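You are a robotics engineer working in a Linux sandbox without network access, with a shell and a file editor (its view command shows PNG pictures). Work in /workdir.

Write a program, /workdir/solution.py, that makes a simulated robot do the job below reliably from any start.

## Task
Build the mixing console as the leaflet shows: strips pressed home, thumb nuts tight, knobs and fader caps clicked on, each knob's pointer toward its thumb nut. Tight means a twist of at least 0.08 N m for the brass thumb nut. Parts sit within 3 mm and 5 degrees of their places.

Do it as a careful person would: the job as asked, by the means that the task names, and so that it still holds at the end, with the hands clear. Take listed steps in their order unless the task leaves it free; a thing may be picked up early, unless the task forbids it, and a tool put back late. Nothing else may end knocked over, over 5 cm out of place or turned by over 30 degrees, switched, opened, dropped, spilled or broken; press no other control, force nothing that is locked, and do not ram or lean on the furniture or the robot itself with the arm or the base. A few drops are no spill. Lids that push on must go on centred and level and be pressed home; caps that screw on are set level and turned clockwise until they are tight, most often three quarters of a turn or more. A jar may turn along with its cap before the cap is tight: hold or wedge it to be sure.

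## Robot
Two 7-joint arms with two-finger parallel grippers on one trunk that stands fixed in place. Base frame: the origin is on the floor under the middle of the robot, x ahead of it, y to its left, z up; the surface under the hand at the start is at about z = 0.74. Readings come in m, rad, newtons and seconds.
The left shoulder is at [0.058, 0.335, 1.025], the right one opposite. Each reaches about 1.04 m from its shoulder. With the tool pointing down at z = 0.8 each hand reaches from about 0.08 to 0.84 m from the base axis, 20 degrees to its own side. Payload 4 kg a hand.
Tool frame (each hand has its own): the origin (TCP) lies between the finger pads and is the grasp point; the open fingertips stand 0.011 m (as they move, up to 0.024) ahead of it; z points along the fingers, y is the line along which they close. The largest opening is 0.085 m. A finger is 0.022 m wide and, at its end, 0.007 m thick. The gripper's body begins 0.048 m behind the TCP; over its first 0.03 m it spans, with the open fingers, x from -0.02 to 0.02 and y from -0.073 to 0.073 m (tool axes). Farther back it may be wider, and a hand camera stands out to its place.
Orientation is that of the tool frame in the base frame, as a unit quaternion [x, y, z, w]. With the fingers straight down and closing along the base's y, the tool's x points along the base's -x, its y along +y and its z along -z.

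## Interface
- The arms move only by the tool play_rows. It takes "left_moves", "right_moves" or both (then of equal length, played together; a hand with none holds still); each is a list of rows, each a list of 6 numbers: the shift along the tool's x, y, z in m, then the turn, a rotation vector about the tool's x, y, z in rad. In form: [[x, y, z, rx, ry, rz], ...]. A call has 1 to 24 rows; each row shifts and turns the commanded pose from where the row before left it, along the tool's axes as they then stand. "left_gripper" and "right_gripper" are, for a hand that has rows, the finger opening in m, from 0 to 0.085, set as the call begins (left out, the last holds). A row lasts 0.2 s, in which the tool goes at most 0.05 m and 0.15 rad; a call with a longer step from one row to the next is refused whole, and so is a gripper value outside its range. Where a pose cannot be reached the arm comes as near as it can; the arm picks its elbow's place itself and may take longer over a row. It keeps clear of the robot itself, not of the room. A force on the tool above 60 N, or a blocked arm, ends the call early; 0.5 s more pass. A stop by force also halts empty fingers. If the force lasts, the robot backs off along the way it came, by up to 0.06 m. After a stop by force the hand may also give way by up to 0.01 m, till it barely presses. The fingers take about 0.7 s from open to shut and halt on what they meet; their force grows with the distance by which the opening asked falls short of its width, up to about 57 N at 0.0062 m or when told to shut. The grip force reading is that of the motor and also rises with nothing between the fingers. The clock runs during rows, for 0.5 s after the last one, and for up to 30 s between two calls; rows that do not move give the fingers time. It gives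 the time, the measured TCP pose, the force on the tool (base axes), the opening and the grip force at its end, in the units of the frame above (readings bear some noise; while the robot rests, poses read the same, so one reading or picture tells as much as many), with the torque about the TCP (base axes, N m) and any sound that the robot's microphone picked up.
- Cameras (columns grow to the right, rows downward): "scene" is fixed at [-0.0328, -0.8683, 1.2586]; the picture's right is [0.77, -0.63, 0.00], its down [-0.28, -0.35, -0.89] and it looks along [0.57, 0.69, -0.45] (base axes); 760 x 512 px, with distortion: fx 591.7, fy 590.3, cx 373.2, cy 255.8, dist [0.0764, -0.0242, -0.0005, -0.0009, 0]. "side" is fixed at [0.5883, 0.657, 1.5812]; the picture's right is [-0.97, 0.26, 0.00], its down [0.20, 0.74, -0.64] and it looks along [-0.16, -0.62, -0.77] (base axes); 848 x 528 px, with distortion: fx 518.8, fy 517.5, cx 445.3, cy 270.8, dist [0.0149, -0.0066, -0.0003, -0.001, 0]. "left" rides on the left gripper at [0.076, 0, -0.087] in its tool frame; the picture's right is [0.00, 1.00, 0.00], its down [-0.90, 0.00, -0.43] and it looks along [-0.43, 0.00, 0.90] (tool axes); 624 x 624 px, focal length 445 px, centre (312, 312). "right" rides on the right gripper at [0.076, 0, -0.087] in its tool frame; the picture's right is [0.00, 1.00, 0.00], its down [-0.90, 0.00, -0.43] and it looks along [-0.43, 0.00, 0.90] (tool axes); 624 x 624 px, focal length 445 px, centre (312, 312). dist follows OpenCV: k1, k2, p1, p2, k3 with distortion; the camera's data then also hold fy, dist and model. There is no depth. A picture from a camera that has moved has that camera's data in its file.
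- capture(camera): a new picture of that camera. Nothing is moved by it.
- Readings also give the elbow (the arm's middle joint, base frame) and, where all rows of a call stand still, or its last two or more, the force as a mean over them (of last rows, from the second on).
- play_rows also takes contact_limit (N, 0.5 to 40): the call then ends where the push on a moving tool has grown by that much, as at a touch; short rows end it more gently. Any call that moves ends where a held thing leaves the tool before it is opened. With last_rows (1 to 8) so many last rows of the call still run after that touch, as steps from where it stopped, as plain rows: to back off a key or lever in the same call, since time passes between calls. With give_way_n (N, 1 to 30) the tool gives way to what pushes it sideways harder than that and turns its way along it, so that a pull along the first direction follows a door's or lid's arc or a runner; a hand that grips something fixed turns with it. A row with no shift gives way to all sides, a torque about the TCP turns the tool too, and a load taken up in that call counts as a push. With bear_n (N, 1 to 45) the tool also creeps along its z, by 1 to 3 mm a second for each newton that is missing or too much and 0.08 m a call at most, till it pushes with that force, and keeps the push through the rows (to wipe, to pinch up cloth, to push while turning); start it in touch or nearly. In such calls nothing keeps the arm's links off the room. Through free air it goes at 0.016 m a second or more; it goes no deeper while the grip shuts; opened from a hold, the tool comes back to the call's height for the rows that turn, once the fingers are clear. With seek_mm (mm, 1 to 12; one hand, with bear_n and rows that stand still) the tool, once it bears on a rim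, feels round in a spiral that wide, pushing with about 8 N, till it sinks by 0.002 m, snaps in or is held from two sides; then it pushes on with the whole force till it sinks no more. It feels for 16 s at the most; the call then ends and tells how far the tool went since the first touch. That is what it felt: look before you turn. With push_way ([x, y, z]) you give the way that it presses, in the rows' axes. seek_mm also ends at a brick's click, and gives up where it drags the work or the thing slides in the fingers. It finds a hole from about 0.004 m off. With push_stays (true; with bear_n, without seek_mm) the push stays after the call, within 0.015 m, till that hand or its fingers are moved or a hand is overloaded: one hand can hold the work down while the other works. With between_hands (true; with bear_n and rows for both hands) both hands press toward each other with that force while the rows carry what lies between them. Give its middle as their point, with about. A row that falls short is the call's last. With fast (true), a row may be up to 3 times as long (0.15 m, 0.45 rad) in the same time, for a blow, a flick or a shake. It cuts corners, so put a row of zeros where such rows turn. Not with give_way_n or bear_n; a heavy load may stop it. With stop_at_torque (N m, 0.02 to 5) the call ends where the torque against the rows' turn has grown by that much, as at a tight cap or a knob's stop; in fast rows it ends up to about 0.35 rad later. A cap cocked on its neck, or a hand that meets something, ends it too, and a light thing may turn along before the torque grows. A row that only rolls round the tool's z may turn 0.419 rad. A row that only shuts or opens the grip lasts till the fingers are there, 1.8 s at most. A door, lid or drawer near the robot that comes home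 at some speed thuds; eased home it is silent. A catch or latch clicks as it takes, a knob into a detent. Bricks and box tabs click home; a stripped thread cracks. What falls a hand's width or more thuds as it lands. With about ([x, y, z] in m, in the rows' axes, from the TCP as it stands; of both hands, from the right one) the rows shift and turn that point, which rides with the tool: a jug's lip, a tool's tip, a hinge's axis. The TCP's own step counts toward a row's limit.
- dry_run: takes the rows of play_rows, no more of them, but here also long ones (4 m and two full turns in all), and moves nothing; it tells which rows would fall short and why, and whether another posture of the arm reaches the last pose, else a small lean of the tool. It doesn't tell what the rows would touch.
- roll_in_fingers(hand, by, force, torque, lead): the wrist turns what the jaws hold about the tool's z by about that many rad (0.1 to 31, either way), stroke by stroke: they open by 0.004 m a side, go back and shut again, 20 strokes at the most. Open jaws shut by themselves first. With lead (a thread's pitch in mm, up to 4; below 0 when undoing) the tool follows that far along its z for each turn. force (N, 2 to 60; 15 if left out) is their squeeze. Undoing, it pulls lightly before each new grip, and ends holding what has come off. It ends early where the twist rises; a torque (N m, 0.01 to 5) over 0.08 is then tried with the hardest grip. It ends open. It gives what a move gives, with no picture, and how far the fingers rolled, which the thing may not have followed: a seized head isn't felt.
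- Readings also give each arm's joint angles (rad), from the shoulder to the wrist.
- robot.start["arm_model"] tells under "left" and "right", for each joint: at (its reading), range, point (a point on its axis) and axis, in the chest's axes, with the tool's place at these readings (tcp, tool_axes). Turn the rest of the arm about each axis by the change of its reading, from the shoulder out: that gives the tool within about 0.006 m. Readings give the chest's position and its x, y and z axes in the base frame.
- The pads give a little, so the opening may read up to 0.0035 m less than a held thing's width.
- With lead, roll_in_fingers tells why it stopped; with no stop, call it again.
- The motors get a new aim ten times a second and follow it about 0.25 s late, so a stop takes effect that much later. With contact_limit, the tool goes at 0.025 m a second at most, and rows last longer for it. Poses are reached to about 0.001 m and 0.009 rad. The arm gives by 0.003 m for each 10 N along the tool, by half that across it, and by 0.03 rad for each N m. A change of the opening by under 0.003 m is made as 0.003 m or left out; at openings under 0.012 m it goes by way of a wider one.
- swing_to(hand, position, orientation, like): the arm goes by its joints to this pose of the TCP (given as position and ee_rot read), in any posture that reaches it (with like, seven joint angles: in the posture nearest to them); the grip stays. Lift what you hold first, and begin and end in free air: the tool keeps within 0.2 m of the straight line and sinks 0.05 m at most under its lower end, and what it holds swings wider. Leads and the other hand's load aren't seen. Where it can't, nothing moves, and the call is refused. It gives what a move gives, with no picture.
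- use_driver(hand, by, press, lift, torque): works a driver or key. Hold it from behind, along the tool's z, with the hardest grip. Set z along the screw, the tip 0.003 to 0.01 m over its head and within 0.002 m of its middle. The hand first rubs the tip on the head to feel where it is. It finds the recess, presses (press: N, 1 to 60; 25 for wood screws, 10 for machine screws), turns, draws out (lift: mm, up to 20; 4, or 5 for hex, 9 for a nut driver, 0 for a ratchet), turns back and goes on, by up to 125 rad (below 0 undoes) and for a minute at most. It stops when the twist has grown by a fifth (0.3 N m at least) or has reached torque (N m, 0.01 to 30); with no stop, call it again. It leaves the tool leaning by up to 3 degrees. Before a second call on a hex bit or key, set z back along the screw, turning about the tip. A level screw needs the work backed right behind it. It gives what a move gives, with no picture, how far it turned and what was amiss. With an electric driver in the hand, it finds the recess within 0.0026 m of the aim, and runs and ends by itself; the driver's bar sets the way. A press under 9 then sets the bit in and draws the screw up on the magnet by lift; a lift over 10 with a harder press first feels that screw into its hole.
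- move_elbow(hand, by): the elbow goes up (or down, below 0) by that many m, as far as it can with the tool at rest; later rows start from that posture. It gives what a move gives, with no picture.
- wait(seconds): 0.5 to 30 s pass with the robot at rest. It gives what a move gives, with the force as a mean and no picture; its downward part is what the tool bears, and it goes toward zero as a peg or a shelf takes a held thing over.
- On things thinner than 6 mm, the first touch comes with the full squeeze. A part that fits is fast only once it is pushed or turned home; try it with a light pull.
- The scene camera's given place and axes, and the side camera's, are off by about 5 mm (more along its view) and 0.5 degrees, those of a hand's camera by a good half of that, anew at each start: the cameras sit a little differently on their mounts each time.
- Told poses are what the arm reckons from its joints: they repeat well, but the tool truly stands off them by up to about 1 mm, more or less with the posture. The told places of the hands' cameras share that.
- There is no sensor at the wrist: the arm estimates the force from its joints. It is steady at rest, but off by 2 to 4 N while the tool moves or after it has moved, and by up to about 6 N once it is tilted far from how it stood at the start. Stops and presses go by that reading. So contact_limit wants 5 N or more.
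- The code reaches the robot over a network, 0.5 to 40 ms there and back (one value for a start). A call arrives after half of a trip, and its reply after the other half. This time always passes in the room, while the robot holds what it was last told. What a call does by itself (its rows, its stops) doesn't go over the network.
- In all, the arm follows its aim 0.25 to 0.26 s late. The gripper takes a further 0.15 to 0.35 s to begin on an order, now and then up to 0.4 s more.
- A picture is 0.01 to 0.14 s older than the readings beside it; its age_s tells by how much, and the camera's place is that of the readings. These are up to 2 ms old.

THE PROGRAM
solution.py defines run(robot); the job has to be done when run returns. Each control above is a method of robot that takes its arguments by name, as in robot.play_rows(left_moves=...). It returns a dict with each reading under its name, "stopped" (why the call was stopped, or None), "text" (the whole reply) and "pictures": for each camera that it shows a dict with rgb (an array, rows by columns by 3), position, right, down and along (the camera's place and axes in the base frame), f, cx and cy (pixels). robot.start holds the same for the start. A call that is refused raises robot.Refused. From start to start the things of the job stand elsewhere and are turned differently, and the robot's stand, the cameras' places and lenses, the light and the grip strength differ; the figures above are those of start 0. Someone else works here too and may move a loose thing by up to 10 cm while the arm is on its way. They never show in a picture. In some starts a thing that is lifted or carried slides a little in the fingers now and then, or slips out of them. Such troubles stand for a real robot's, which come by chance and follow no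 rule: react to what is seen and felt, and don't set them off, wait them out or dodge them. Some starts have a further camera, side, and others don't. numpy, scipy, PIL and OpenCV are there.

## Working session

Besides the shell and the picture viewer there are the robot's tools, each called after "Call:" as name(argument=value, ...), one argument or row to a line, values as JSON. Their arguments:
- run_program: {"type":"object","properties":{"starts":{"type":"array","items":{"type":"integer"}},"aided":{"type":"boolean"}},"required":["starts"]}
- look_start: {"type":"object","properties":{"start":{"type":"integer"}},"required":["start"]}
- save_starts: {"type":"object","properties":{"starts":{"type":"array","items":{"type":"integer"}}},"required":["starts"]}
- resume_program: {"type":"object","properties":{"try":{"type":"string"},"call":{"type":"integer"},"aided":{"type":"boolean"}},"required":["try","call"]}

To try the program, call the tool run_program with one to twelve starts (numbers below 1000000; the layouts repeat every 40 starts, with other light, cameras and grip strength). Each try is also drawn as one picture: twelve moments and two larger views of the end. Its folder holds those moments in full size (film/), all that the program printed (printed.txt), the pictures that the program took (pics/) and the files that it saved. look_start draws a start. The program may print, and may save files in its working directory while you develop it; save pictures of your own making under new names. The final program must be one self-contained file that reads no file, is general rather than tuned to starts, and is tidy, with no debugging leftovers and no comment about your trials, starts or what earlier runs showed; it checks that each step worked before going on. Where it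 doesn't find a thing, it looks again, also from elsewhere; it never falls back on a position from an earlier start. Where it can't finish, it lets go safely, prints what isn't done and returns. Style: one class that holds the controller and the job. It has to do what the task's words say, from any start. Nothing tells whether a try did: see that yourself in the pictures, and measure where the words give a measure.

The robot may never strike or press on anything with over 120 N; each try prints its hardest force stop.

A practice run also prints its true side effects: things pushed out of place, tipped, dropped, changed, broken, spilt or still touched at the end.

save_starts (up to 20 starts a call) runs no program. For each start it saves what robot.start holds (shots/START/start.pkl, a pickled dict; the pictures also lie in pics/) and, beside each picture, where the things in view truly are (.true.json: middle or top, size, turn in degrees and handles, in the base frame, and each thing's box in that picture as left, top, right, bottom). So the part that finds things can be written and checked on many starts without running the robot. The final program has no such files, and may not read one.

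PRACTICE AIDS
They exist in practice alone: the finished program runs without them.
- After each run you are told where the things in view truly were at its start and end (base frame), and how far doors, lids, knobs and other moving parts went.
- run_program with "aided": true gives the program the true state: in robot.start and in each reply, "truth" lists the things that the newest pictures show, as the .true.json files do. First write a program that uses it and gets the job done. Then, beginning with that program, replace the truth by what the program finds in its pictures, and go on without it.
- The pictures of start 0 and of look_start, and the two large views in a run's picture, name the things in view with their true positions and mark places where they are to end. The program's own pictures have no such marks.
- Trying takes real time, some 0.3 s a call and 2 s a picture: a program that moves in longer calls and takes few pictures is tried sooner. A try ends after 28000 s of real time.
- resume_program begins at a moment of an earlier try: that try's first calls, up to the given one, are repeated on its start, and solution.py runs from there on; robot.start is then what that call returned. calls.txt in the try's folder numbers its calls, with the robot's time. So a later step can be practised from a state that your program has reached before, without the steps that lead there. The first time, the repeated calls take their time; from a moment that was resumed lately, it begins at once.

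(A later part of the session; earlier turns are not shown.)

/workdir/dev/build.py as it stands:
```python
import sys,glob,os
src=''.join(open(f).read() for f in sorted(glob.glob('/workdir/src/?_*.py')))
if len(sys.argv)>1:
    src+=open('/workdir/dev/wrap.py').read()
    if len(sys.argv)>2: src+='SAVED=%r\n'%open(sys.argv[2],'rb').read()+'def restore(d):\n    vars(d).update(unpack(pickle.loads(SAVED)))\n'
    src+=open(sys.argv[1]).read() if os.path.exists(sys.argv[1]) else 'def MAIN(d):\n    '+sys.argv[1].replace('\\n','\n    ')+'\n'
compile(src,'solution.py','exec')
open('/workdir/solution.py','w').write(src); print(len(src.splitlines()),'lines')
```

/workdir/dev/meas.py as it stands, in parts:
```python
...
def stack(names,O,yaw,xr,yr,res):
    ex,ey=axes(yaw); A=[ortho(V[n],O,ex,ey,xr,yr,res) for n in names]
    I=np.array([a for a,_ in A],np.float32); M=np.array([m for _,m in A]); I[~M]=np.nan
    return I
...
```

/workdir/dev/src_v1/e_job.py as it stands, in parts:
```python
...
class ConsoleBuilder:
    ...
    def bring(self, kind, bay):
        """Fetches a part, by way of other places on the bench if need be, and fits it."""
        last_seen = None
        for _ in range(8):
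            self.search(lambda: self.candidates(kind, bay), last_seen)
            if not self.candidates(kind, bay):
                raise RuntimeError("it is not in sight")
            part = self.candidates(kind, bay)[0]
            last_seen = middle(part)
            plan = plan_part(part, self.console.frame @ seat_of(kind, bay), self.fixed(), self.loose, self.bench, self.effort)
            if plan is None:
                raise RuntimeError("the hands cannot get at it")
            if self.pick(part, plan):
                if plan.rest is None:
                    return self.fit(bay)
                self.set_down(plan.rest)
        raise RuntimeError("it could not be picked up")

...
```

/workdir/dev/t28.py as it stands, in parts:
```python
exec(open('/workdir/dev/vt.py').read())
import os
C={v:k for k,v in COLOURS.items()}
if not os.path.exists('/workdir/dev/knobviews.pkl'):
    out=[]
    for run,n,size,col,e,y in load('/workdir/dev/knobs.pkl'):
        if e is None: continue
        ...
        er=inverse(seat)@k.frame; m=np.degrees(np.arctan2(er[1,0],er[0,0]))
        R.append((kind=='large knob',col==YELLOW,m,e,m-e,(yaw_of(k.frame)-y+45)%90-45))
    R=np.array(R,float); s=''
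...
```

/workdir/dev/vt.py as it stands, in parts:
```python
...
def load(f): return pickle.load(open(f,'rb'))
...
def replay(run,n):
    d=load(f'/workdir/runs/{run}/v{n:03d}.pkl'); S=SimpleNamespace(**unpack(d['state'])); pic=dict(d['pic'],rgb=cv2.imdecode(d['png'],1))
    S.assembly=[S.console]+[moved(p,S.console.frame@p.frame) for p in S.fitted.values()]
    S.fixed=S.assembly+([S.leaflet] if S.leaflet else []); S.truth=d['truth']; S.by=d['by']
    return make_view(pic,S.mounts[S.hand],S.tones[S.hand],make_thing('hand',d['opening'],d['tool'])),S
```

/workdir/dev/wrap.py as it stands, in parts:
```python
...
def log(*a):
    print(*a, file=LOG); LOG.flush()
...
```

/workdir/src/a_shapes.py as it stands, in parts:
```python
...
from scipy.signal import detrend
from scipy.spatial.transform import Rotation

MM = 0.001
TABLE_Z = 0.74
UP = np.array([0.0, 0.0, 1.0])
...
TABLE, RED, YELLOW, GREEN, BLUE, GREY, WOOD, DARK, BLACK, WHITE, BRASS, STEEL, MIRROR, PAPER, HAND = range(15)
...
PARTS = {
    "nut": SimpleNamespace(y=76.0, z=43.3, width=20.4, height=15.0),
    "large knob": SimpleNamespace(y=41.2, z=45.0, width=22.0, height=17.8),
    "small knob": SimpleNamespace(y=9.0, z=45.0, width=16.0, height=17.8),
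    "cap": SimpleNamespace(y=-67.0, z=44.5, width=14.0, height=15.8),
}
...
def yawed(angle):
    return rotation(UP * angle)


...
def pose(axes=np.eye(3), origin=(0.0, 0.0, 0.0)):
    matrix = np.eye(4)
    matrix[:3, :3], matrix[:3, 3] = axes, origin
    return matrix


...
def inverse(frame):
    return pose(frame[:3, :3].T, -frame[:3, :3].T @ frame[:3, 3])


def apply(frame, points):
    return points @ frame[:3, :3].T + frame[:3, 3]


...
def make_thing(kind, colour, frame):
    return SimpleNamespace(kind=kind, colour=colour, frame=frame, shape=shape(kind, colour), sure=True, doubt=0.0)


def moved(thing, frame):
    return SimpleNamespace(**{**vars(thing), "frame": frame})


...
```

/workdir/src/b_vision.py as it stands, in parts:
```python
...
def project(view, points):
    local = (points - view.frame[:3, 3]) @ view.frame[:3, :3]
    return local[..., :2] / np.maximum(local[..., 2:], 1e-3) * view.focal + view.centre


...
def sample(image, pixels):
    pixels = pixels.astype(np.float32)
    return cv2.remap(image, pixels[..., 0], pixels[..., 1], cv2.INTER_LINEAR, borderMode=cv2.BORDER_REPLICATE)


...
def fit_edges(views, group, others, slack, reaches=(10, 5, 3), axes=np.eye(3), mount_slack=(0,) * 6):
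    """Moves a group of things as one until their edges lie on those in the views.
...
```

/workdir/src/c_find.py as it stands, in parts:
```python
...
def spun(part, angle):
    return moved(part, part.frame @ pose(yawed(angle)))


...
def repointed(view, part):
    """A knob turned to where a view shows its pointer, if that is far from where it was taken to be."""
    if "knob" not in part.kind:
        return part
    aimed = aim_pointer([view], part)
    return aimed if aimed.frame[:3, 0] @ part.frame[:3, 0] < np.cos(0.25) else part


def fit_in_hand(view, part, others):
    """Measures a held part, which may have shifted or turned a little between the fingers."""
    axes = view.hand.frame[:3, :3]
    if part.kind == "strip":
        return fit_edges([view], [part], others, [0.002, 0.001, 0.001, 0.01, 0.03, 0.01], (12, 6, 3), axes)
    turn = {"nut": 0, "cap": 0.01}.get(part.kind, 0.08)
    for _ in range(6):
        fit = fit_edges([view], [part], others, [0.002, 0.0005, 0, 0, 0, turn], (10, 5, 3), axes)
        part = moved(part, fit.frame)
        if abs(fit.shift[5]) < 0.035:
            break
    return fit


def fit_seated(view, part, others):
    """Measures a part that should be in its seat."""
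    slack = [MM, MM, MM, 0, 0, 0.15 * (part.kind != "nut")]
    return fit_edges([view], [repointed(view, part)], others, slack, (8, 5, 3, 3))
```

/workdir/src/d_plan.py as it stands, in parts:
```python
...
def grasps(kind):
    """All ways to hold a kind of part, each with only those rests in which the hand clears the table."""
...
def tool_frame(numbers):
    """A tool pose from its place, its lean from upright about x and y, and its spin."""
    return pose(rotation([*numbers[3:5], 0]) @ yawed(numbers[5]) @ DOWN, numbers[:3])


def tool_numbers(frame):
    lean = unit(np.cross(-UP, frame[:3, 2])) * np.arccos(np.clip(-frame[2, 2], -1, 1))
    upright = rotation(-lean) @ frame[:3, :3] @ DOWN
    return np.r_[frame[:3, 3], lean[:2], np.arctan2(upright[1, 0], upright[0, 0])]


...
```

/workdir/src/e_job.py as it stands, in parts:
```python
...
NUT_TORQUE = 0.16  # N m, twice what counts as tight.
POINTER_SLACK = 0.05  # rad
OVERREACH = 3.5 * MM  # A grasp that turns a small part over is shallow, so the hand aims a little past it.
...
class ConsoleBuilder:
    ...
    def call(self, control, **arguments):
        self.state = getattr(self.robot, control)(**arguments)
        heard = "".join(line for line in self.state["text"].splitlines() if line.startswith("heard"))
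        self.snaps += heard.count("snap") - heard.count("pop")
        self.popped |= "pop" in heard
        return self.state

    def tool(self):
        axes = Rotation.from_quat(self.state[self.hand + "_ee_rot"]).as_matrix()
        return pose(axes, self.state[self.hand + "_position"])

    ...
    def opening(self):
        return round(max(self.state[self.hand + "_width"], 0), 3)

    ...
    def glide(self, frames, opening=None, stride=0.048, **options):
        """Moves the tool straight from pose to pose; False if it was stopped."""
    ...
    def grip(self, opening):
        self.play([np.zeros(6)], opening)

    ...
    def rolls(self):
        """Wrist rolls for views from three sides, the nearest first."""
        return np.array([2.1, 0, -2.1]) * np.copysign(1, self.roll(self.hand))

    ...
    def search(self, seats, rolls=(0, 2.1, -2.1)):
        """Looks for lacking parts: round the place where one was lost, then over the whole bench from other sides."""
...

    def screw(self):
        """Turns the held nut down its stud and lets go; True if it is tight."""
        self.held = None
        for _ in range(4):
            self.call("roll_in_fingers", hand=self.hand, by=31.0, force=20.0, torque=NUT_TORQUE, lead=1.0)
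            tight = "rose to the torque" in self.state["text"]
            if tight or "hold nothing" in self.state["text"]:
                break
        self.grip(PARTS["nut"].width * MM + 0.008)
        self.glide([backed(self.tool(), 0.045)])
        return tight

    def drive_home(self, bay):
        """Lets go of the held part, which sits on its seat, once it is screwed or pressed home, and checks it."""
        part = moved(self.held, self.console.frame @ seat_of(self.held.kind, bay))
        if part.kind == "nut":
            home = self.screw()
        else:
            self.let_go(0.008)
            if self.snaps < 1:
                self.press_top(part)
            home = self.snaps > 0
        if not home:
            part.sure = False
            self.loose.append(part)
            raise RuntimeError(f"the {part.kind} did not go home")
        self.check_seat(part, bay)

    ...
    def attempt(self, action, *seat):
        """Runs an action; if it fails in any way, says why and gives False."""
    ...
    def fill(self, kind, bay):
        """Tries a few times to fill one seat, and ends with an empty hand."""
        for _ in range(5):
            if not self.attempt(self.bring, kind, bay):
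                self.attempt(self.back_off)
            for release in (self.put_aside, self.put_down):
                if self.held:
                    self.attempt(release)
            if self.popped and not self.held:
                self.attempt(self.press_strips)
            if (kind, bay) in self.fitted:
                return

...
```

View /tmp/a.png

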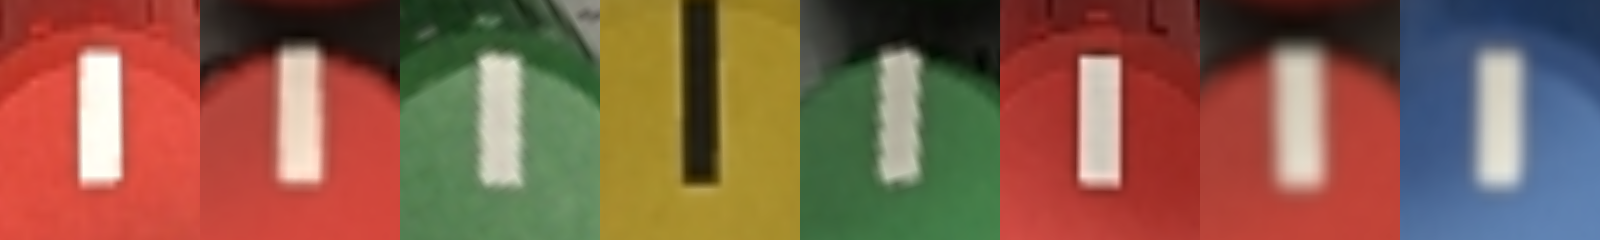

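```bash
cd /workdir && python3 - <<'EOF'
s=open('src/c_find.py').read()
old=s[s.index('def fit_in_hand'):]
new='''def pointer_slant(view, knob):
    """The small angle by which a view shows a knob's pointer to run off its direction in the knob's pose."""
    form = PARTS[knob.kind]
    across, along = np.meshgrid(np.linspace(-2.6, 2.6, 53), np.linspace(1.7, form.width / 2 - 1.5, 12))
    points = apply(knob.frame, np.stack([across, along, np.full_like(across, form.height + 0.3)], -1) * MM)
    shades = sample(view.rgb, project(view, points)) @ [0.3, 0.59, 0.11] * (-1 if knob.colour == YELLOW else 1)
    shades -= np.maximum(shades[:, :3].mean(1), shades[:, -3:].mean(1))[:, None]
    weights = np.maximum(shades - 0.15 * shades.max(1, keepdims=True), 1e-6)
    return -np.polyfit(along[:, 0], np.average(across, 1, weights), 1)[0]


def trued(view, part, fit):
    """A fit of a knob, made finer by the run of its pointer."""
    slant = pointer_slant(view, moved(part, fit.frame)) if "knob" in part.kind else 0
    return moved(fit, fit.frame @ pose(yawed(slant))) if abs(slant) < 0.1 else fit


'''+old
open('src/c_find.py','w').write(s.replace(old,new))
EOF
cat > dev/t29.py <<'EOF'
exec(open('/workdir/dev/vt.py').read())
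import re
from multiprocessing import Pool
def job(r):
    run,n,size,col,e,y=r
    v,S=replay(run,n-1)
    if S.by!='aim': return None
    others=S.fixed+S.loose
    part=moved(S.held,v.hand.frame@S.held.frame)
    fit=fit_in_hand(v,part,others)
    return (size=='large',col=='yellow',np.degrees(pointer_slant(v,moved(part,fit.frame))),e)
rows=[r for r in load('/workdir/dev/knobs.pkl') if r[4] is not None]
with Pool(4) as p: R=p.map(job,rows)
for r,q in zip(rows,R):
    if q and (abs(q[2])>1.5 or abs(q[3])>2.5): print(r,'%.1f'%q[2])
R=np.array([r for r in R if r],float)
for big in (1,0):
    for yel in (0,1):
        r=R[(R[:,0]==big)&(R[:,1]==yel)]; print(big,yel,len(r),'slant sd %.2f true sd %.2f diff sd %.2f max %.1f'%(r[:,2].std(),r[:,3].std(),(r[:,3]-r[:,2]).std(),np.abs(r[:,3]-r[:,2]).max()))
EOF
python3 dev/t29.py
```

```text
('023_start15', 86, 'small', 'green', 1.0, 174.0) -1.8
('023_start16', 68, 'small', 'green', 0.0, 175.0) 1.6
('023_start17', 61, 'large', 'blue', 1.0, 9.0) -7.9
('023_start17', 68, 'small', 'yellow', 1.0, 9.0) 2.0
('023_start17', 74, 'small', 'green', 0.0, 8.0) -2.1
('023_start18', 56, 'small', 'red', 2.0, 5.0) 3.0
('023_start21', 66, 'small', 'green', 1.0, -89.0) 2.7
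('023_start24', 68, 'small', 'yellow', 3.0, -92.0) 1.8
('023_start24', 71, 'small', 'green', -1.0, -96.0) -1.9
('023_start25', 55, 'small', 'red', -1.0, -93.0) -1.9
('023_start26', 59, 'large', 'red', 1.0, 91.0) -8.0
('023_start26', 72, 'small', 'red', 1.0, 91.0) 1.8
('023_start26', 79, 'small', 'green', 1.0, 91.0) 8.3
('023_start27', 65, 'small', 'red', 2.0, -88.0) 2.7
('023_start27', 72, 'small', 'green', 0.0, -90.0) 14.9
('025_start20', 69, 'small', 'red', 0.0, -84.0) -2.2
('025_start20', 76, 'small', 'green', 1.0, -83.0) -8.6
('025_start28', 52, 'large', 'red', 2.0, -88.0) 2.4
('025_start28', 66, 'small', 'red', -1.0, -91.0) -1.7
('025_start29', 58, 'large', 'yellow', 4.0, -88.0) -0.0
('025_start29', 68, 'small', 'red', 1.0, -91.0) 3.2
('025_start29', 71, 'small', 'yellow', 3.0, -89.0) 1.3
('025_start32', 60, 'large', 'blue', -3.0, -2.0) -0.7
('025_start32', 67, 'small', 'yellow', 2.0, 3.0) 3.7
('025_start33', 57, 'large', 'green', 0.0, -3.0) 8.1
('025_start33', 69, 'small', 'green', -1.0, -4.0) -2.2
('025_start34', 70, 'small', 'yellow', -2.0, -179.0) -1.7
('025_start35', 67, 'small', 'red', 0.0, -86.0) -2.5
('025_start37', 60, 'large', 'green', 2.0, -1.0) 1.9
('025_start37', 67, 'small', 'red', 2.0, -1.0) 1.8
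('025_start38', 80, 'large', 'red', -1.0, -91.0) -2.5
('025_start38', 106, 'small', 'green', 0.0, -90.0) -3.9
('028_start326', 71, 'large', 'blue', 0.0, -1.0) 8.5
('028_start79', 70, 'large', 'green', 0.0, -89.0) -8.1
('028_start79', 76, 'small', 'red', 0.0, -89.0) -1.9
('028_start802', 85, 'small', 'yellow', 3.0, -95.0) 2.0
('028_start802', 89, 'small', 'green', -1.0, -99.0) -25.3
1 0 81 slant sd 2.18 true sd 0.83 diff sd 2.20 max 9.0
1 1 27 slant sd 0.52 true sd 1.09 diff sd 0.97 max 4.0
0 0 55 slant sd 4.50 true sd 1.06 diff sd 4.34 max 24.3
0 1 27 slant sd 1.19 true sd 1.26 diff sd 0.86 max 2.0
```

```bash
cd /workdir && cat > dev/t30.py <<'EOF'
exec(open('/workdir/dev/vt.py').read())
ims=[]
for run,n in [('023_start17',61),('023_start26',59),('023_start26',79),('023_start27',72),('025_start33',57),('028_start802',89),('025_start38',106),('025_start29',68)]:
    v,S=replay(run,n-1)
    part=moved(S.held,v.hand.frame@S.held.frame)
    fit=fit_in_hand(v,part,S.fixed+S.loose); k=moved(part,fit.frame)
    x,yy=np.meshgrid(np.linspace(-5,5,200),np.linspace(12,-2,280))
    ims.append(sample(v.rgb,project(v,apply(k.frame,np.stack([x,yy,x*0+18.1],-1)*MM)))[:,:,::-1].astype(np.uint8))
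cv2.imwrite('/tmp/a.png',np.hstack(ims))
EOF
python3 dev/t30.py
```

```text
(no output)
```

View /tmp/a.png

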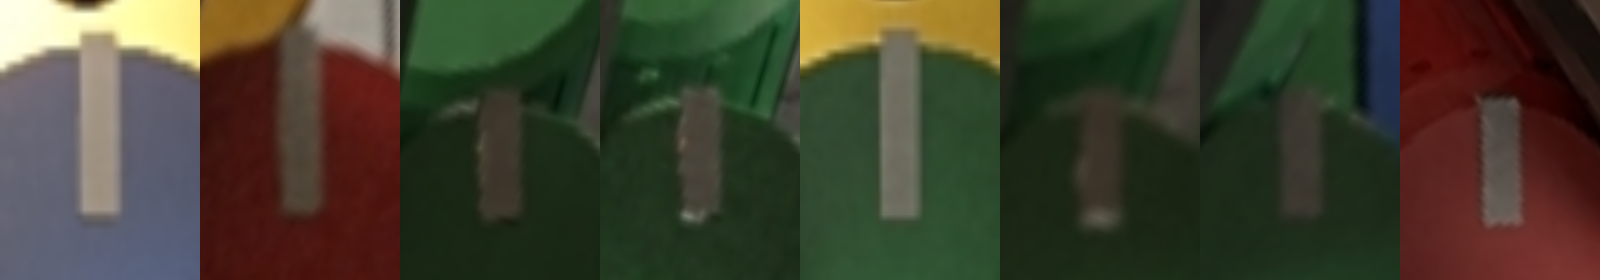

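```bash
cd /workdir && cat > dev/t31.py <<'EOF'
exec(open('/workdir/dev/vt.py').read())
import os
from multiprocessing import Pool
from scipy.stats import theilslopes
def job(r):
    run,n,size,col,e,y=r
    v,S=replay(run,n-1)
    if S.by!='aim': return None
    part=moved(S.held,v.hand.frame@S.held.frame)
    fit=fit_in_hand(v,part,S.fixed+S.loose)
    return (run,n,part.kind,part.colour,e,y,fit.frame,fit.frame,v.rgb.astype(np.uint8),v.frame,v.focal,v.centre)
if not os.path.exists('/workdir/dev/heldviews.pkl'):
    rows=[r for r in load('/workdir/dev/knobs.pkl') if r[4] is not None]
    with Pool(4) as p: pickle.dump([r for r in p.map(job,rows) if r],open('/workdir/dev/heldviews.pkl','wb'))
def course(view,knob,a,b,mode,robust):
    form=PARTS[knob.kind]
    x,y=np.meshgrid(np.linspace(-2.6,2.6,53),np.linspace(a,form.width/2-b,12))
    grid=np.stack([x,y,np.full_like(x,form.height+0.3)],-1)*MM
    rgb=sample(view.rgb,project(view,apply(knob.frame,grid)))
    if mode==0: shades=rgb@[0.3,0.59,0.11]*(-1 if knob.colour==YELLOW else 1)
    else:
        body=np.median(rgb[:,[0,1,2,-3,-2,-1]],axis=(0,1)); shades=rgb@(np.median(rgb[:,23:30],axis=(0,1))-body)
    shades-=np.maximum(shades[:,:3].mean(1),shades[:,-3:].mean(1))[:,None]
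    w=np.maximum(shades-0.15*shades.max(1,keepdims=True),1e-6)
    mid=np.average(x,1,w)
    return -(theilslopes(mid,y[:,0])[0] if robust else np.polyfit(y[:,0],mid,1)[0])
for name in ('knobviews','heldviews'):
  D=load(f'/workdir/dev/{name}.pkl')
  for a,b,mode,rob in [(0,0,0,0),(1.7,1.5,0,0),(1.7,1.5,0,1),(1.7,1.5,1,0),(1.7,1.5,1,1),(1.5,2,1,1),(1.5,2,1,0)]:
    R=[]
    for run,n,kind,col,e,y,seat,frame,rgb,vf,f,c in D:
        v=SimpleNamespace(rgb=rgb.astype(np.float32),frame=vf,focal=f,centre=c); k=make_thing(kind,col,frame)
        if a: k=spun(k,course(v,k,a,b,mode,rob))
        er=inverse(seat)@k.frame; m=np.degrees(np.arctan2(er[1,0],er[0,0]))
        R.append((kind=='large knob',col==YELLOW,m,e,m-e))
    R=np.array(R,float); s=''
    for big in (1,0):
        for yel in (0,1):
            r=R[(R[:,0]==big)&(R[:,1]==yel)]; s+=' | b%d y%d sd %.2f max %.1f'%(big,yel,r[:,4].std(),np.abs(r[:,4]).max())
    print(name,a,b,mode,rob,s)
EOF
python3 dev/t31.py
```

```text
knobviews 0 0 0 0  | b1 y0 sd 0.59 max 1.7 | b1 y1 sd 0.67 max 1.4 | b0 y0 sd 0.68 max 1.6 | b0 y1 sd 0.94 max 2.3
knobviews 1.7 1.5 0 0  | b1 y0 sd 0.42 max 0.9 | b1 y1 sd 0.48 max 1.3 | b0 y0 sd 0.60 max 1.5 | b0 y1 sd 0.42 max 1.0
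knobviews 1.7 1.5 0 1  | b1 y0 sd 0.41 max 0.9 | b1 y1 sd 0.50 max 1.3 | b0 y0 sd 0.61 max 1.4 | b0 y1 sd 0.42 max 0.9
knobviews 1.7 1.5 1 0  | b1 y0 sd 0.42 max 0.9 | b1 y1 sd 0.48 max 1.3 | b0 y0 sd 0.58 max 1.4 | b0 y1 sd 0.43 max 1.0
knobviews 1.7 1.5 1 1  | b1 y0 sd 0.41 max 0.9 | b1 y1 sd 0.51 max 1.3 | b0 y0 sd 0.59 max 1.4 | b0 y1 sd 0.42 max 1.0
knobviews 1.5 2 1 1  | b1 y0 sd 0.44 max 1.0 | b1 y1 sd 0.53 max 1.3 | b0 y0 sd 0.60 max 1.4 | b0 y1 sd 0.45 max 1.0
knobviews 1.5 2 1 0  | b1 y0 sd 0.45 max 1.0 | b1 y1 sd 0.50 max 1.3 | b0 y0 sd 0.58 max 1.4 | b0 y1 sd 0.45 max 1.0
heldviews 0 0 0 0  | b1 y0 sd 0.83 max 3.0 | b1 y1 sd 1.09 max 4.0 | b0 y0 sd 1.06 max 2.0 | b0 y1 sd 1.26 max 3.0
heldviews 1.7 1.5 0 0  | b1 y0 sd 2.20 max 9.0 | b1 y1 sd 0.97 max 4.0 | b0 y0 sd 4.34 max 24.3 | b0 y1 sd 0.86 max 2.0
heldviews 1.7 1.5 0 1  | b1 y0 sd 0.64 max 2.3 | b1 y1 sd 0.97 max 4.0 | b0 y0 sd 1.40 max 5.1 | b0 y1 sd 0.86 max 1.9
heldviews 1.7 1.5 1 0  | b1 y0 sd 1.97 max 8.9 | b1 y1 sd 0.97 max 4.0 | b0 y0 sd 2.63 max 14.2 | b0 y1 sd 0.85 max 1.9
heldviews 1.7 1.5 1 1  | b1 y0 sd 0.58 max 2.3 | b1 y1 sd 0.97 max 4.0 | b0 y0 sd 1.09 max 3.8 | b0 y1 sd 0.84 max 1.9
heldviews 1.5 2 1 1  | b1 y0 sd 0.58 max 2.2 | b1 y1 sd 0.97 max 4.0 | b0 y0 sd 0.93 max 2.7 | b0 y1 sd 0.87 max 2.1
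heldviews 1.5 2 1 0  | b1 y0 sd 0.58 max 2.1 | b1 y1 sd 0.98 max 4.0 | b0 y0 sd 1.06 max 4.0 | b0 y1 sd 0.86 max 2.1
```

```bash
cd /workdir && grep -A14 -H "TWIST" runs/02[3-8]_start*/log.txt | grep -E "TWIST|fit (large|small)" | cut -c1-160; grep -n "" runs/028_start326/log.txt | grep -E -A0 " c(28[5-9]|29[0-9]|30[0-3]) " | cut -c1-330
```

```text
runs/025_start29/log.txt: TWIST -3.6
runs/025_start29/log.txt-      fit large knob [-0.3 -0.1  0.   0.   0.  18.5] 146 0.95
runs/028_start237/log.txt: TWIST -2.9
runs/028_start237/log.txt-      fit small knob [-0.   0.   0.2 -0.  -0.   2.6] 113 0.95
398:   c285 t955 r n18  [452.4 112.0 855.4|-90.6 t0.5] w20.8 [ 0.4 -1.3  0.9] q0.7,0.8,-0.2 r-0.61/-0.72 
399:   c286 t956 r n3 L [452.3 109.9 840.1|-91.1 t0.3] w20.8 [ 0.6 -1.3  0.5] q0.7,0.9,-0.2 r-0.59/-0.70 
400:   c287 PIC v052 aim
--
404:   c288 t957 r n1  [454.3 113.1 837.3|-91.1 t0.3] w20.8 [-0.2 -1.7  0.5] q0.7,0.9,-0.2 r-0.59/-0.70 
405:   c289 t958 r n1  [454.4 112.4 837.4|-91.1 t0.4] w20.8 [-0.7 -1.3  0.5] q0.7,0.9,-0.2 r-0.60/-0.71 
406:   c290 t959 r n1  [454.5 112.4 837.6|-91.1 t0.4] w20.8 [ 0.  -1.4  0.4] q0.7,0.9,-0.2 r-0.59/-0.70 
407:   c291 PIC v053 aim
--
411:   c292 t960 r n1  [453.3 112.6 837.2|-91.1 t0.4] w20.8 [ 0.7 -1.3  0.5] q0.7,0.9,-0.2 r-0.59/-0.71 
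412:   c293 t961 r n1  [454.4 112.3 837.1|-91.1 t0.4] w20.8 [ 0.1 -1.6  0.4] q0.7,0.9,-0.2 r-0.60/-0.71 
413:   c294 t962 r n1  [454.0 112.1 836.2|-91.1 t0.4] w20.8 [ 0.1 -1.5  0.8] q0.7,0.9,-0.2 r-0.59/-0.70 
414:   c295 t963 r n4 L [453.9 112.0 828.7|-91.1 t0.2] w20.8 [-0.1 -2.8  1.2] q0.7,0.9,-0.2 r-0.59/-0.70 ['stopped in row 4 (right hand): the force on the tool changed by as much as was asked; the commanded pose now l']
415:   c296 t1026 r n0  [455.2 112.1 830.6|38.3 t0.5] w31.6 [ 0.  -1.3  0.6] q1.2,0.9,0.6 r2.94/-2.97 ['fingers rolled: 16.581', 'strokes: 6']
416:   c297 t1098 r n0  [455.0 111.0 833.0|38.3 t1.2] w31.6 [ 0.9 -1.8  2. ] q1.1,0.9,0.6 r2.95/-2.97 ['fingers rolled: 15.708', 'strokes: 6']
417:   c298 t1114 r n0  [455.9 112.2 835.6|-142.0 t1.2] w0.0 [0.  0.1 3. ] q0.8,0.9,-0.1 r0.26/0.18 ['fingers rolled: 0.0', 'strokes: 0', 'stopped: the grip shut on nothing']
418:   c299 t1116 r n0  [455.9 112.2 835.6|-142.0 t1.2] w0.0 [0.1 0.2 3.1] q0.8,0.9,-0.1 r0.26/0.18 ['fingers rolled: 0.0', 'strokes: 0', 'stopped: the jaws are shut, and hold nothing']
419:   c300 t1117 r n1  [455.9 111.8 835.1|-142.0 t1.1] w28.9 [-0.6 -0.3  1. ] q0.8,0.9,-0.1 r0.26/0.18 
420:   c301 t1118 r n1  [454.9 111.1 880.2|-141.9 t1.4] w28.9 [ 0.2 -1.   0.4] q0.8,0.8,-0.1 r0.25/0.18 
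--
423:   c302 t1119 r n2  [455.2 111.3 930.6|-141.9 t1.3] w28.9 [-0.4 -2.   0.7] q0.8,0.8,-0.1 r0.24/0.18 
--
426:   c303 t1123 r n17  [454.9 111.5 902.0|107.6 t0.3] w85.3 [-0.5 -0.4  0.7] q1.0,0.8,0.3 r1.95/2.11 
```

```bash
cd /workdir && cat > dev/t32.py <<'EOF'
import glob,re
for f in sorted(glob.glob('/workdir/runs/02[58]_start*/log.txt')):
    L=[l for l in open(f) if re.match(r'   c\d+ t',l)]
    out=[]
    for i,l in enumerate(L):
        if 'fingers rolled' in l:
            z=lambda l:float(re.search(r'\[\S+ \S+ (\S+)\|',l).group(1))
            if 'fingers rolled' not in L[i-1]: out.append(' || %.1f'%z(L[i-1]))
            out.append(' %+.1f(%s%s)'%(z(l)-z(L[i-1]),re.search(r'rolled: (\d+)',l).group(1),'T' if 'torque' in l else ''))
    print(f.split('/')[-2][4:],''.join(out))
EOF
python3 dev/t32.py; grep -h "fingers rolled" runs/028_start79/log.txt | head -3 | cut -c1-400; sed -n 290,300p runs/028_start326/calls.txt | cut -c1-300
```

```text
start20  || 828.8 -2.1(17) -3.1(15) -0.9(3T) || 829.6 -2.1(16) -3.0(15) +0.1(5T) || 829.2 -2.2(17) -2.1(15) -0.1(4T) || 829.1 -0.6(15) -2.9(15) +0.3(6T)
start28  || 829.0 -2.5(13) -2.2(15) -2.1(8T) || 828.5 -2.8(13) -3.0(15) -1.7(7T) || 831.9 -3.1(13) -1.0(15) -1.1(8T) || 831.5 -2.8(13) -3.3(15) -2.3(7T)
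start29  || 829.2 -3.4(14) -3.1(15) -0.4(7T) || 829.1 -3.4(16) -3.7(15) -2.1(4T) || 828.9 -2.5(16) -1.9(15) -1.4(5T) || 830.0 -2.7(16) -2.4(15) -0.4(5T)
start30  || 828.9 -2.8(16) -2.1(15) -0.6(5T) || 828.9 -2.1(14) -0.7(15) -0.6(7T) || 829.0 -2.5(17) -2.2(15) -0.3(3T) || 829.1 -2.8(15) -2.5(15) -1.3(6T)
start31  || 829.7 -2.5(15) -2.5(15) -1.2(6T) || 828.9 -1.6(17) -1.8(15) -0.1(3T) || 829.3 -1.9(14) -2.6(15) -1.1(7T) || 830.1 -1.7(15) -2.2(15) -1.8(6T)
start32  || 828.2 -2.9(16) -3.1(15) +0.2(4T) || 828.8 -3.3(16) -3.2(15) -0.9(5T) || 828.6 -3.3(15) -1.9(15) -1.0(5T) || 829.4 -2.6(16) -1.7(15) -0.5(5T)
start33  || 829.9 -1.4(16) -2.9(15) -1.0(4T) || 829.0 -2.2(15) -1.8(15) -0.7(5T) || 828.4 -2.0(15) -3.5(15) -0.6(5T) || 828.9 -1.8(15) -1.8(15) -0.9(6T)
start34  || 829.4 -2.5(16) -2.5(15) -1.7(5T) || 828.8 -3.4(17) -3.1(15) +0.1(4T) || 828.0 -2.3(14) -2.0(15) +0.2(7T) || 829.0 -2.6(15) -1.7(15) -1.1(6T)
start35  || 829.0 -2.4(14) -1.7(15) -0.9(7T) || 829.3 -1.9(13) -2.5(15) -2.4(7T) || 829.1 -1.6(13) -2.7(15) -1.7(7T) || 830.1 -1.4(13) -1.3(15) -1.3(8T)
start36  || 829.9 -2.4(14) -1.7(15) -0.2(7T) || 830.2 -1.5(13) -3.2(15) -1.3(7T) || 829.7 -2.4(16) -1.0(15) -0.9(5T) || 829.2 -1.4(14) -1.4(15) -0.6(7T)
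start37  || 829.9 -1.6(14) -1.8(15) -0.9(7T) || 828.6 -2.0(16) -1.3(15) -0.4(4T) || 829.0 -1.8(15) -1.5(15) -0.2(6T) || 828.5 -2.1(14) -1.4(15) +0.0(7T)
start38  || 828.9 -1.8(16) -2.1(15) -0.7(5T) || 828.4 -3.2(15) -2.6(15) -1.5(6T) || 829.1 -2.2(14) -3.0(15) -1.4(6T) || 828.8 -1.8(16) -2.6(15) -1.6(4T)
start237  || 829.1 -2.7(14) -2.4(15) -0.6(7T) || 828.1 -2.0(16) -1.9(15) +0.2(4T) || 828.5 -2.7(15) -1.0(15) -0.1(6T) || 829.0 -1.7(14) -1.9(15) -1.5(7T)
start326  || 829.2 -1.2(13) -1.8(15) -1.6(7T) || 829.0 -1.9(17) -2.1(15) -0.6(4T) || 828.9 -1.8(16) -1.1(15) -0.6(5T) || 828.7 +1.9(16) +2.4(15) +2.6(0) +0.0(0) || 825.7 +1.8(5T)
start79  || 829.1 -2.1(15) -1.9(15) -1.1(6T) || 829.2 -1.9(15) -1.2(15) +0.2(6T) || 829.1 -1.9(14) -1.1(15) -0.3(7T) || 828.9 -1.2(14) -2.4(15) -0.3(7T)
start802  || 829.6 -1.8(13) -2.8(15) -1.3(8T) || 829.1 -2.2(15) -3.0(15) +0.2(6T) || 827.8 -1.7(13) -2.4(15) -2.3(7T) || 828.6 -3.1(15) -3.0(15) -0.8(6T)
   c180 t333 l n0  [546.7 60.8 827.0|-44.0 t0.9] w31.2 [-1.1 -0.6  0.8] q0.1,1.0,-0.9 r2.88/-2.87 ['fingers rolled: 15.184', 'strokes: 6']
   c181 t404 l n0  [546.5 60.7 825.1|-43.9 t0.7] w31.2 [ 0.6 -1.4  0.4] q0.1,1.0,-0.9 r2.87/-2.89 ['fingers rolled: 15.708', 'strokes: 6']
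   c182 t452 l n0  [546.9 60.4 824.0|108.4 t1.2] w30.0 [1.5 1.  1.1] q0.4,0.8,-0.2 r0.59/0.74 ['fingers rolled: 6.51', 'strokes: 5', 'stopped: the twist at the wrist rose to the torque asked for']
290 958.6 s play_rows
291 958.6 s capture
292 960.0 s play_rows
293 960.7 s play_rows
294 961.5 s play_rows
295 963.0 s play_rows
296 1026.5 s roll_in_fingers
297 1098.1 s roll_in_fingers
298 1114.0 s roll_in_fingers
299 1116.0 s roll_in_fingers
300 1117.3 s play_rows
```

```bash
cd /workdir && python3 - <<'EOF'
s=open('src/c_find.py').read()
a,b=s.index('def pointer_slant'),s.index('def fit_in_hand')
s=s[:a]+'''def trued(view, part, fit):
    """The fit of a part; that of a knob is made finer by the direction in which its pointer runs."""
    if "knob" not in part.kind:
        return fit
    form = PARTS[part.kind]
    across, along = np.meshgrid(np.linspace(-2.6, 2.6, 53), np.linspace(1.5, form.width / 2 - 2, 12))
    points = apply(fit.frame, np.stack([across, along, np.full_like(across, form.height + 0.3)], -1) * MM)
    rgb = sample(view.rgb, project(view, points))
    marked = rgb @ (np.median(rgb[:, 23:30], (0, 1)) - np.median(rgb[:, [0, 1, 2, -3, -2, -1]], (0, 1)))
    marked -= np.maximum(marked[:, :3].mean(1), marked[:, -3:].mean(1))[:, None]
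    middles = np.average(across, 1, np.maximum(marked - 0.15 * marked.max(1, keepdims=True), 1e-6))
    slant = -theilslopes(middles, along[:, 0])[0]
    return moved(fit, fit.frame @ pose(yawed(slant))) if abs(slant) < 0.08 else fit


'''+s[b:]
s=s.replace('''            break
    return fit


def fit_seated''','''            break
    return trued(view, part, fit)


def fit_seated''')
s=s.replace("    return fit_edges([view], [repointed(view, part)], others, slack, (8, 5, 3, 3))","    return trued(view, part, fit_edges([view], [repointed(view, part)], others, slack, (8, 5, 3, 3)))")
open('src/c_find.py','w').write(s)
s=open('src/a_shapes.py').read()
s=s.replace("from scipy.spatial.transform import Rotation\n","from scipy.spatial.transform import Rotation\nfrom scipy.stats import theilslopes\n")
open('src/a_shapes.py','w').write(s)
s=open('src/e_job.py').read()
old=s[s.index('    def screw(self):'):s.index('        self.grip(PARTS["nut"].width')]
new='''    def screw(self, nut):
        """Turns the held nut down its stud into this pose and lets go; True if it is tight."""
        self.held, place = None, (nut.frame @ nut.grasp.frame)[:3, 3] + 1.5 * MM * UP
        for _ in range(5):
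            self.call("roll_in_fingers", hand=self.hand, by=31.0, force=20.0, torque=NUT_TORQUE, lead=1.0)
            tight = "rose to the torque" in self.state["text"]
            if tight or self.opening() < 3 * MM:
                break
            self.glide([tool_frame([*place, 0, 0, tool_numbers(self.tool())[5]])])  # The hand drifts as it rolls.
'''
s=s.replace(old,new).replace("home = self.screw()","home = self.screw(part)")
s=s.replace('''        for _ in range(5):
            if not self.attempt(self.bring''','''        for _ in range(8):
            if not self.attempt(self.bring''').replace("POINTER_SLACK = 0.05 ","POINTER_SLACK = 0.04 ")
open('src/e_job.py','w').write(s)
EOF
python3 - <<'EOF'
exec(open('/workdir/dev/vt.py').read())
print([g.frame[:3,3] for g in grasps('nut') if g.final][:2], TABLE_Z+0.0533)
D=load('/workdir/dev/knobviews.pkl'); R=[]
for run,n,kind,col,e,y,seat,frame,rgb,vf,f,c in D:
    v=SimpleNamespace(rgb=rgb.astype(np.float32),frame=vf,focal=f,centre=c); k=make_thing(kind,col,frame)
    er=inverse(seat)@trued(v,k,k).frame; R.append(np.degrees(np.arctan2(er[1,0],er[0,0]))-e)
print(np.std(R),np.abs(R).max())
EOF
python3 dev/build.py "d.build()"
```

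```text
[array([0.  , 0.  , 0.03]), array([0.  , 0.  , 0.03])] 0.7933
0.5101186905668105 1.4029908489116036
2101 lines
```

```bash
cd /workdir && sed -i 's/\[:3, 3\] + 1.5 \* MM \* UP/[:3, 3] + 3 * MM * UP/' src/e_job.py && grep -n "3 \* MM \* UP" src/e_job.py && python3 dev/build.py "d.build()"
```

```text
543:        self.held, place = None, (nut.frame @ nut.grasp.frame)[:3, 3] + 3 * MM * UP
2101 lines
```

Call:
run_program(
  starts=[326,802,237,39],
  aided=true,
)

```text
start 326: the program ran to its end; ended at 1558 s after 609 calls; force stops 0; side effects: none; picture: runs/029_start326/film.png
truly, at the start (base frame, m): console frame middle [0.416, 0.028, 0.772], turned -1.0 degrees; red channel strip middle [0.536, -0.234, 0.772], turned -84.0 degrees; yellow channel strip middle [0.483, 0.183, 0.772], turned -82.0 degrees; green channel strip middle [0.5, 0.295, 0.772], turned -106.0 degrees; blue channel strip middle [0.516, -0.15, 0.772], turned -84.0 degrees; brass thumb nut middle [0.444, -0.424, 0.747], turned 113.0 degrees; brass thumb nut middle [0.323, -0.34, 0.747], turned -44.0 degrees; brass thumb nut middle [0.311, 0.413, 0.747], turned -38.0 degrees; brass thumb nut middle [0.594, 0.388, 0.747], turned -37.0 degrees; large red knob middle [0.409, 0.379, 0.749], turned -69.0 degrees; large yellow knob middle [0.726, -0.412, 0.749], turned 82.0 degrees; large green knob middle [0.507, -0.335, 0.749], turned 2.0 degrees; large blue knob middle [0.665, 0.381, 0.749], turned 103.0 degrees; small red knob middle [0.558, 0.467, 0.749], turned -32.0 degrees; small yellow knob middle [0.353, -0.295, 0.749], turned -38.0 degrees; small green knob middle [0.639, -0.361, 0.749], turned 99.0 degrees
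truly, at the end (base frame, m): console frame middle [0.416, 0.028, 0.772], turned -1.0 degrees; red channel strip middle [0.326, 0.038, 0.783], turned -1.0 degrees; yellow channel strip middle [0.368, 0.037, 0.783], turned 0.0 degrees; green channel strip middle [0.41, 0.036, 0.783], turned -1.0 degrees; blue channel strip middle [0.452, 0.036, 0.783], turned -1.0 degrees; brass thumb nut middle [0.453, 0.112, 0.801], turned 111.0 degrees; brass thumb nut middle [0.327, 0.114, 0.801], turned -46.0 degrees; brass thumb nut middle [0.369, 0.113, 0.801], turned -34.0 degrees; brass thumb nut middle [0.411, 0.112, 0.801], turned -38.0 degrees; large red knob middle [0.327, 0.079, 0.804], turned -2.0 degrees; large yellow knob middle [0.368, 0.078, 0.804], turned 0.0 degrees; large green knob middle [0.411, 0.077, 0.804], turned -1.0 degrees; large blue knob middle [0.453, 0.077, 0.804], turned 0.0 degrees; small red knob middle [0.326, 0.047, 0.804], turned 0.0 degrees; small yellow knob middle [0.368, 0.046, 0.804], turned 0.0 degrees; small green knob middle [0.41, 0.045, 0.804], turned -3.0 degrees
survey 20 t 54.5 real 166
The console is built.
t 1558.1 real 1791 calls 609

start 802: the program ran to its end; ended at 1616 s after 645 calls; force stops 0; side effects: none; picture: runs/029_start802/film.png
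truly, at the start (base frame, m): console frame middle [0.51, -0.039, 0.772], turned -97.0 degrees; red channel strip middle [0.698, -0.373, 0.76], turned 28.0 degrees; yellow channel strip middle [0.562, 0.143, 0.772], turned -93.0 degrees; green channel strip middle [0.646, 0.215, 0.772], turned -92.0 degrees; blue channel strip middle [0.567, -0.218, 0.772], turned -92.0 degrees; brass thumb nut middle [0.584, -0.357, 0.747], turned -64.0 degrees; brass thumb nut middle [0.352, -0.14, 0.747], turned 180.0 degrees; brass thumb nut middle [0.37, 0.265, 0.747], turned 120.0 degrees; brass thumb nut middle [0.71, 0.292, 0.747], turned -107.0 degrees; large red knob middle [0.498, 0.214, 0.749], turned -119.0 degrees; large yellow knob middle [0.7, -0.207, 0.749], turned 23.0 degrees; large green knob middle [0.516, -0.537, 0.749], turned -180.0 degrees; large blue knob middle [0.683, 0.046, 0.749], turned -29.0 degrees; small red knob middle [0.58, 0.313, 0.749], turned -147.0 degrees; small yellow knob middle [0.368, -0.426, 0.749], turned 28.0 degrees; small green knob middle [0.447, -0.505, 0.749], turned 67.0 degrees
truly, at the end (base frame, m): console frame middle [0.51, -0.039, 0.772], turned -98.0 degrees; red channel strip middle [0.53, 0.049, 0.783], turned -97.0 degrees; yellow channel strip middle [0.524, 0.007, 0.783], turned -98.0 degrees; green channel strip middle [0.519, -0.035, 0.783], turned -98.0 degrees; blue channel strip middle [0.513, -0.076, 0.783], turned -98.0 degrees; brass thumb nut middle [0.589, -0.086, 0.801], turned -164.0 degrees; brass thumb nut middle [0.605, 0.039, 0.801], turned 86.0 degrees; brass thumb nut middle [0.594, -0.045, 0.801], turned 25.0 degrees; brass thumb nut middle [0.6, -0.003, 0.801], turned 161.0 degrees;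 large red knob middle [0.571, 0.043, 0.804], turned -98.0 degrees; large yellow knob middle [0.565, 0.001, 0.804], turned -97.0 degrees; large green knob middle [0.56, -0.04, 0.804], turned -98.0 degrees; large blue knob middle [0.554, -0.082, 0.804], turned -97.0 degrees; small red knob middle [0.539, 0.047, 0.804], turned -98.0 degrees; small yellow knob middle [0.533, 0.006, 0.804], turned -97.0 degrees; small green knob middle [0.528, -0.036, 0.804], turned -96.0 degrees
survey 20 t 117.5 real 220
red strip: the strip has slipped
The console is built.
t 1615.5 real 1790 calls 645

start 237: the program ran to its end; ended at 1827 s after 743 calls; force stops 0; side effects: none; picture: runs/029_start237/film.png
truly, at the start (base frame, m): console frame middle [0.695, 0.028, 0.772], turned 0.0 degrees; red channel strip middle [0.638, -0.21, 0.772], turned -87.0 degrees; yellow channel strip middle [0.666, 0.223, 0.772], turned -86.0 degrees; green channel strip middle [0.766, 0.5, 0.76], turned 5.0 degrees; blue channel strip middle [0.616, -0.132, 0.772], turned -81.0 degrees; brass thumb nut middle [0.771, -0.2, 0.747], turned 99.0 degrees; brass thumb nut middle [0.764, -0.286, 0.747], turned -153.0 degrees; brass thumb nut middle [0.613, 0.566, 0.747], turned -112.0 degrees; brass thumb nut middle [0.62, 0.382, 0.747], turned -99.0 degrees; large red knob middle [0.81, 0.233, 0.749], turned -135.0 degrees; large yellow knob middle [0.577, -0.288, 0.749], turned 50.0 degrees; large green knob middle [0.692, -0.285, 0.749], turned 125.0 degrees; large blue knob middle [0.466, 0.211, 0.749], turned 99.0 degrees; small red knob middle [0.644, 0.283, 0.749], turned 41.0 degrees; small yellow knob middle [0.905, -0.228, 0.749], turned 4.0 degrees; small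 green knob middle [0.45, -0.26, 0.749], turned -107.0 degrees
truly, at the end (base frame, m): console frame middle [0.66, 0.045, 0.772], turned -5.0 degrees; red channel strip middle [0.571, 0.061, 0.783], turned -5.0 degrees; yellow channel strip middle [0.613, 0.058, 0.783], turned -5.0 degrees; green channel strip middle [0.655, 0.054, 0.783], turned -5.0 degrees; blue channel strip middle [0.697, 0.05, 0.783], turned -5.0 degrees; brass thumb nut middle [0.662, 0.13, 0.801], turned -81.0 degrees; brass thumb nut middle [0.578, 0.137, 0.801], turned -150.0 degrees; brass thumb nut middle [0.704, 0.126, 0.801], turned -113.0 degrees; brass thumb nut middle [0.62, 0.133, 0.801], turned -101.0 degrees; large red knob middle [0.575, 0.102, 0.804], turned -4.0 degrees; large yellow knob middle [0.617, 0.098, 0.804], turned -4.0 degrees; large green knob middle [0.659, 0.095, 0.804], turned -5.0 degrees; large blue knob middle [0.7, 0.091, 0.804], turned -5.0 degrees; small red knob middle [0.572, 0.07, 0.804], turned -3.0 degrees; small yellow knob middle [0.614, 0.067, 0.804], turned -5.0 degrees; small green knob middle [0.656, 0.063, 0.804], turned -4.0 degrees
survey 20 t 48.3 real 170
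green strip: the strip has slipped
thumb nut of the green strip: the nut has slipped
The console is built.
t 1827.2 real 1978 calls 743

start 39: the program ran to its end; ended at 1591 s after 626 calls; force stops 0; side effects: none; picture: runs/029_start39/film.png
truly, at the start (base frame, m): console frame middle [0.463, -0.03, 0.772], turned -89.0 degrees; red channel strip middle [0.409, -0.387, 0.76], turned 81.0 degrees; yellow channel strip middle [0.526, 0.137, 0.772], turned -91.0 degrees; green channel strip middle [0.496, 0.225, 0.76], turned -82.0 degrees; blue channel strip middle [0.554, -0.231, 0.772], turned -103.0 degrees; brass thumb nut middle [0.683, -0.37, 0.747], turned 51.0 degrees; brass thumb nut middle [0.327, -0.172, 0.747], turned 56.0 degrees; brass thumb nut middle [0.54, 0.522, 0.747], turned 160.0 degrees; brass thumb nut middle [0.593, 0.431, 0.747], turned -133.0 degrees; large red knob middle [0.376, 0.358, 0.749], turned 67.0 degrees; large yellow knob middle [0.616, -0.045, 0.749], turned -37.0 degrees; large green knob middle [0.544, -0.547, 0.749], turned 88.0 degrees; large blue knob middle [0.623, 0.372, 0.749], turned 143.0 degrees; small red knob middle [0.64, 0.139, 0.749], turned 176.0 degrees; small yellow knob middle [0.56, -0.49, 0.749], turned -161.0 degrees; small green knob middle [0.443, -0.297, 0.749], turned 2.0 degrees
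truly, at the end (base frame, m): console frame middle [0.463, -0.03, 0.772], turned -89.0 degrees; red channel strip middle [0.47, 0.06, 0.783], turned -89.0 degrees; yellow channel strip middle [0.471, 0.018, 0.783], turned -89.0 degrees; green channel strip middle [0.472, -0.024, 0.783], turned -89.0 degrees; blue channel strip middle [0.472, -0.066, 0.783], turned -89.0 degrees; brass thumb nut middle [0.548, -0.023, 0.801], turned -36.0 degrees; brass thumb nut middle [0.546, 0.061, 0.801], turned -37.0 degrees; brass thumb nut middle [0.548, -0.065, 0.801], turned 74.0 degrees; brass thumb nut middle [0.547, 0.019, 0.801], turned 138.0 degrees; large red knob middle [0.511, 0.06, 0.804], turned -89.0 degrees; large yellow knob middle [0.512, 0.018, 0.804], turned -89.0 degrees; large green knob middle [0.513, -0.024, 0.804], turned -89.0 degrees; large blue knob middle [0.513, -0.065, 0.804], turned -89.0 degrees; small red knob middle [0.479, 0.06, 0.804], turned -88.0 degrees; small yellow knob middle [0.48, 0.018, 0.804], turned -89.0 degrees; small green knob middle [0.481, -0.024, 0.804], turned -89.0 degrees
survey 21 t 47.9 real 163
twist 3.4
twist -3.6
The console is built.
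t 1590.7 real 1744 calls 626
```

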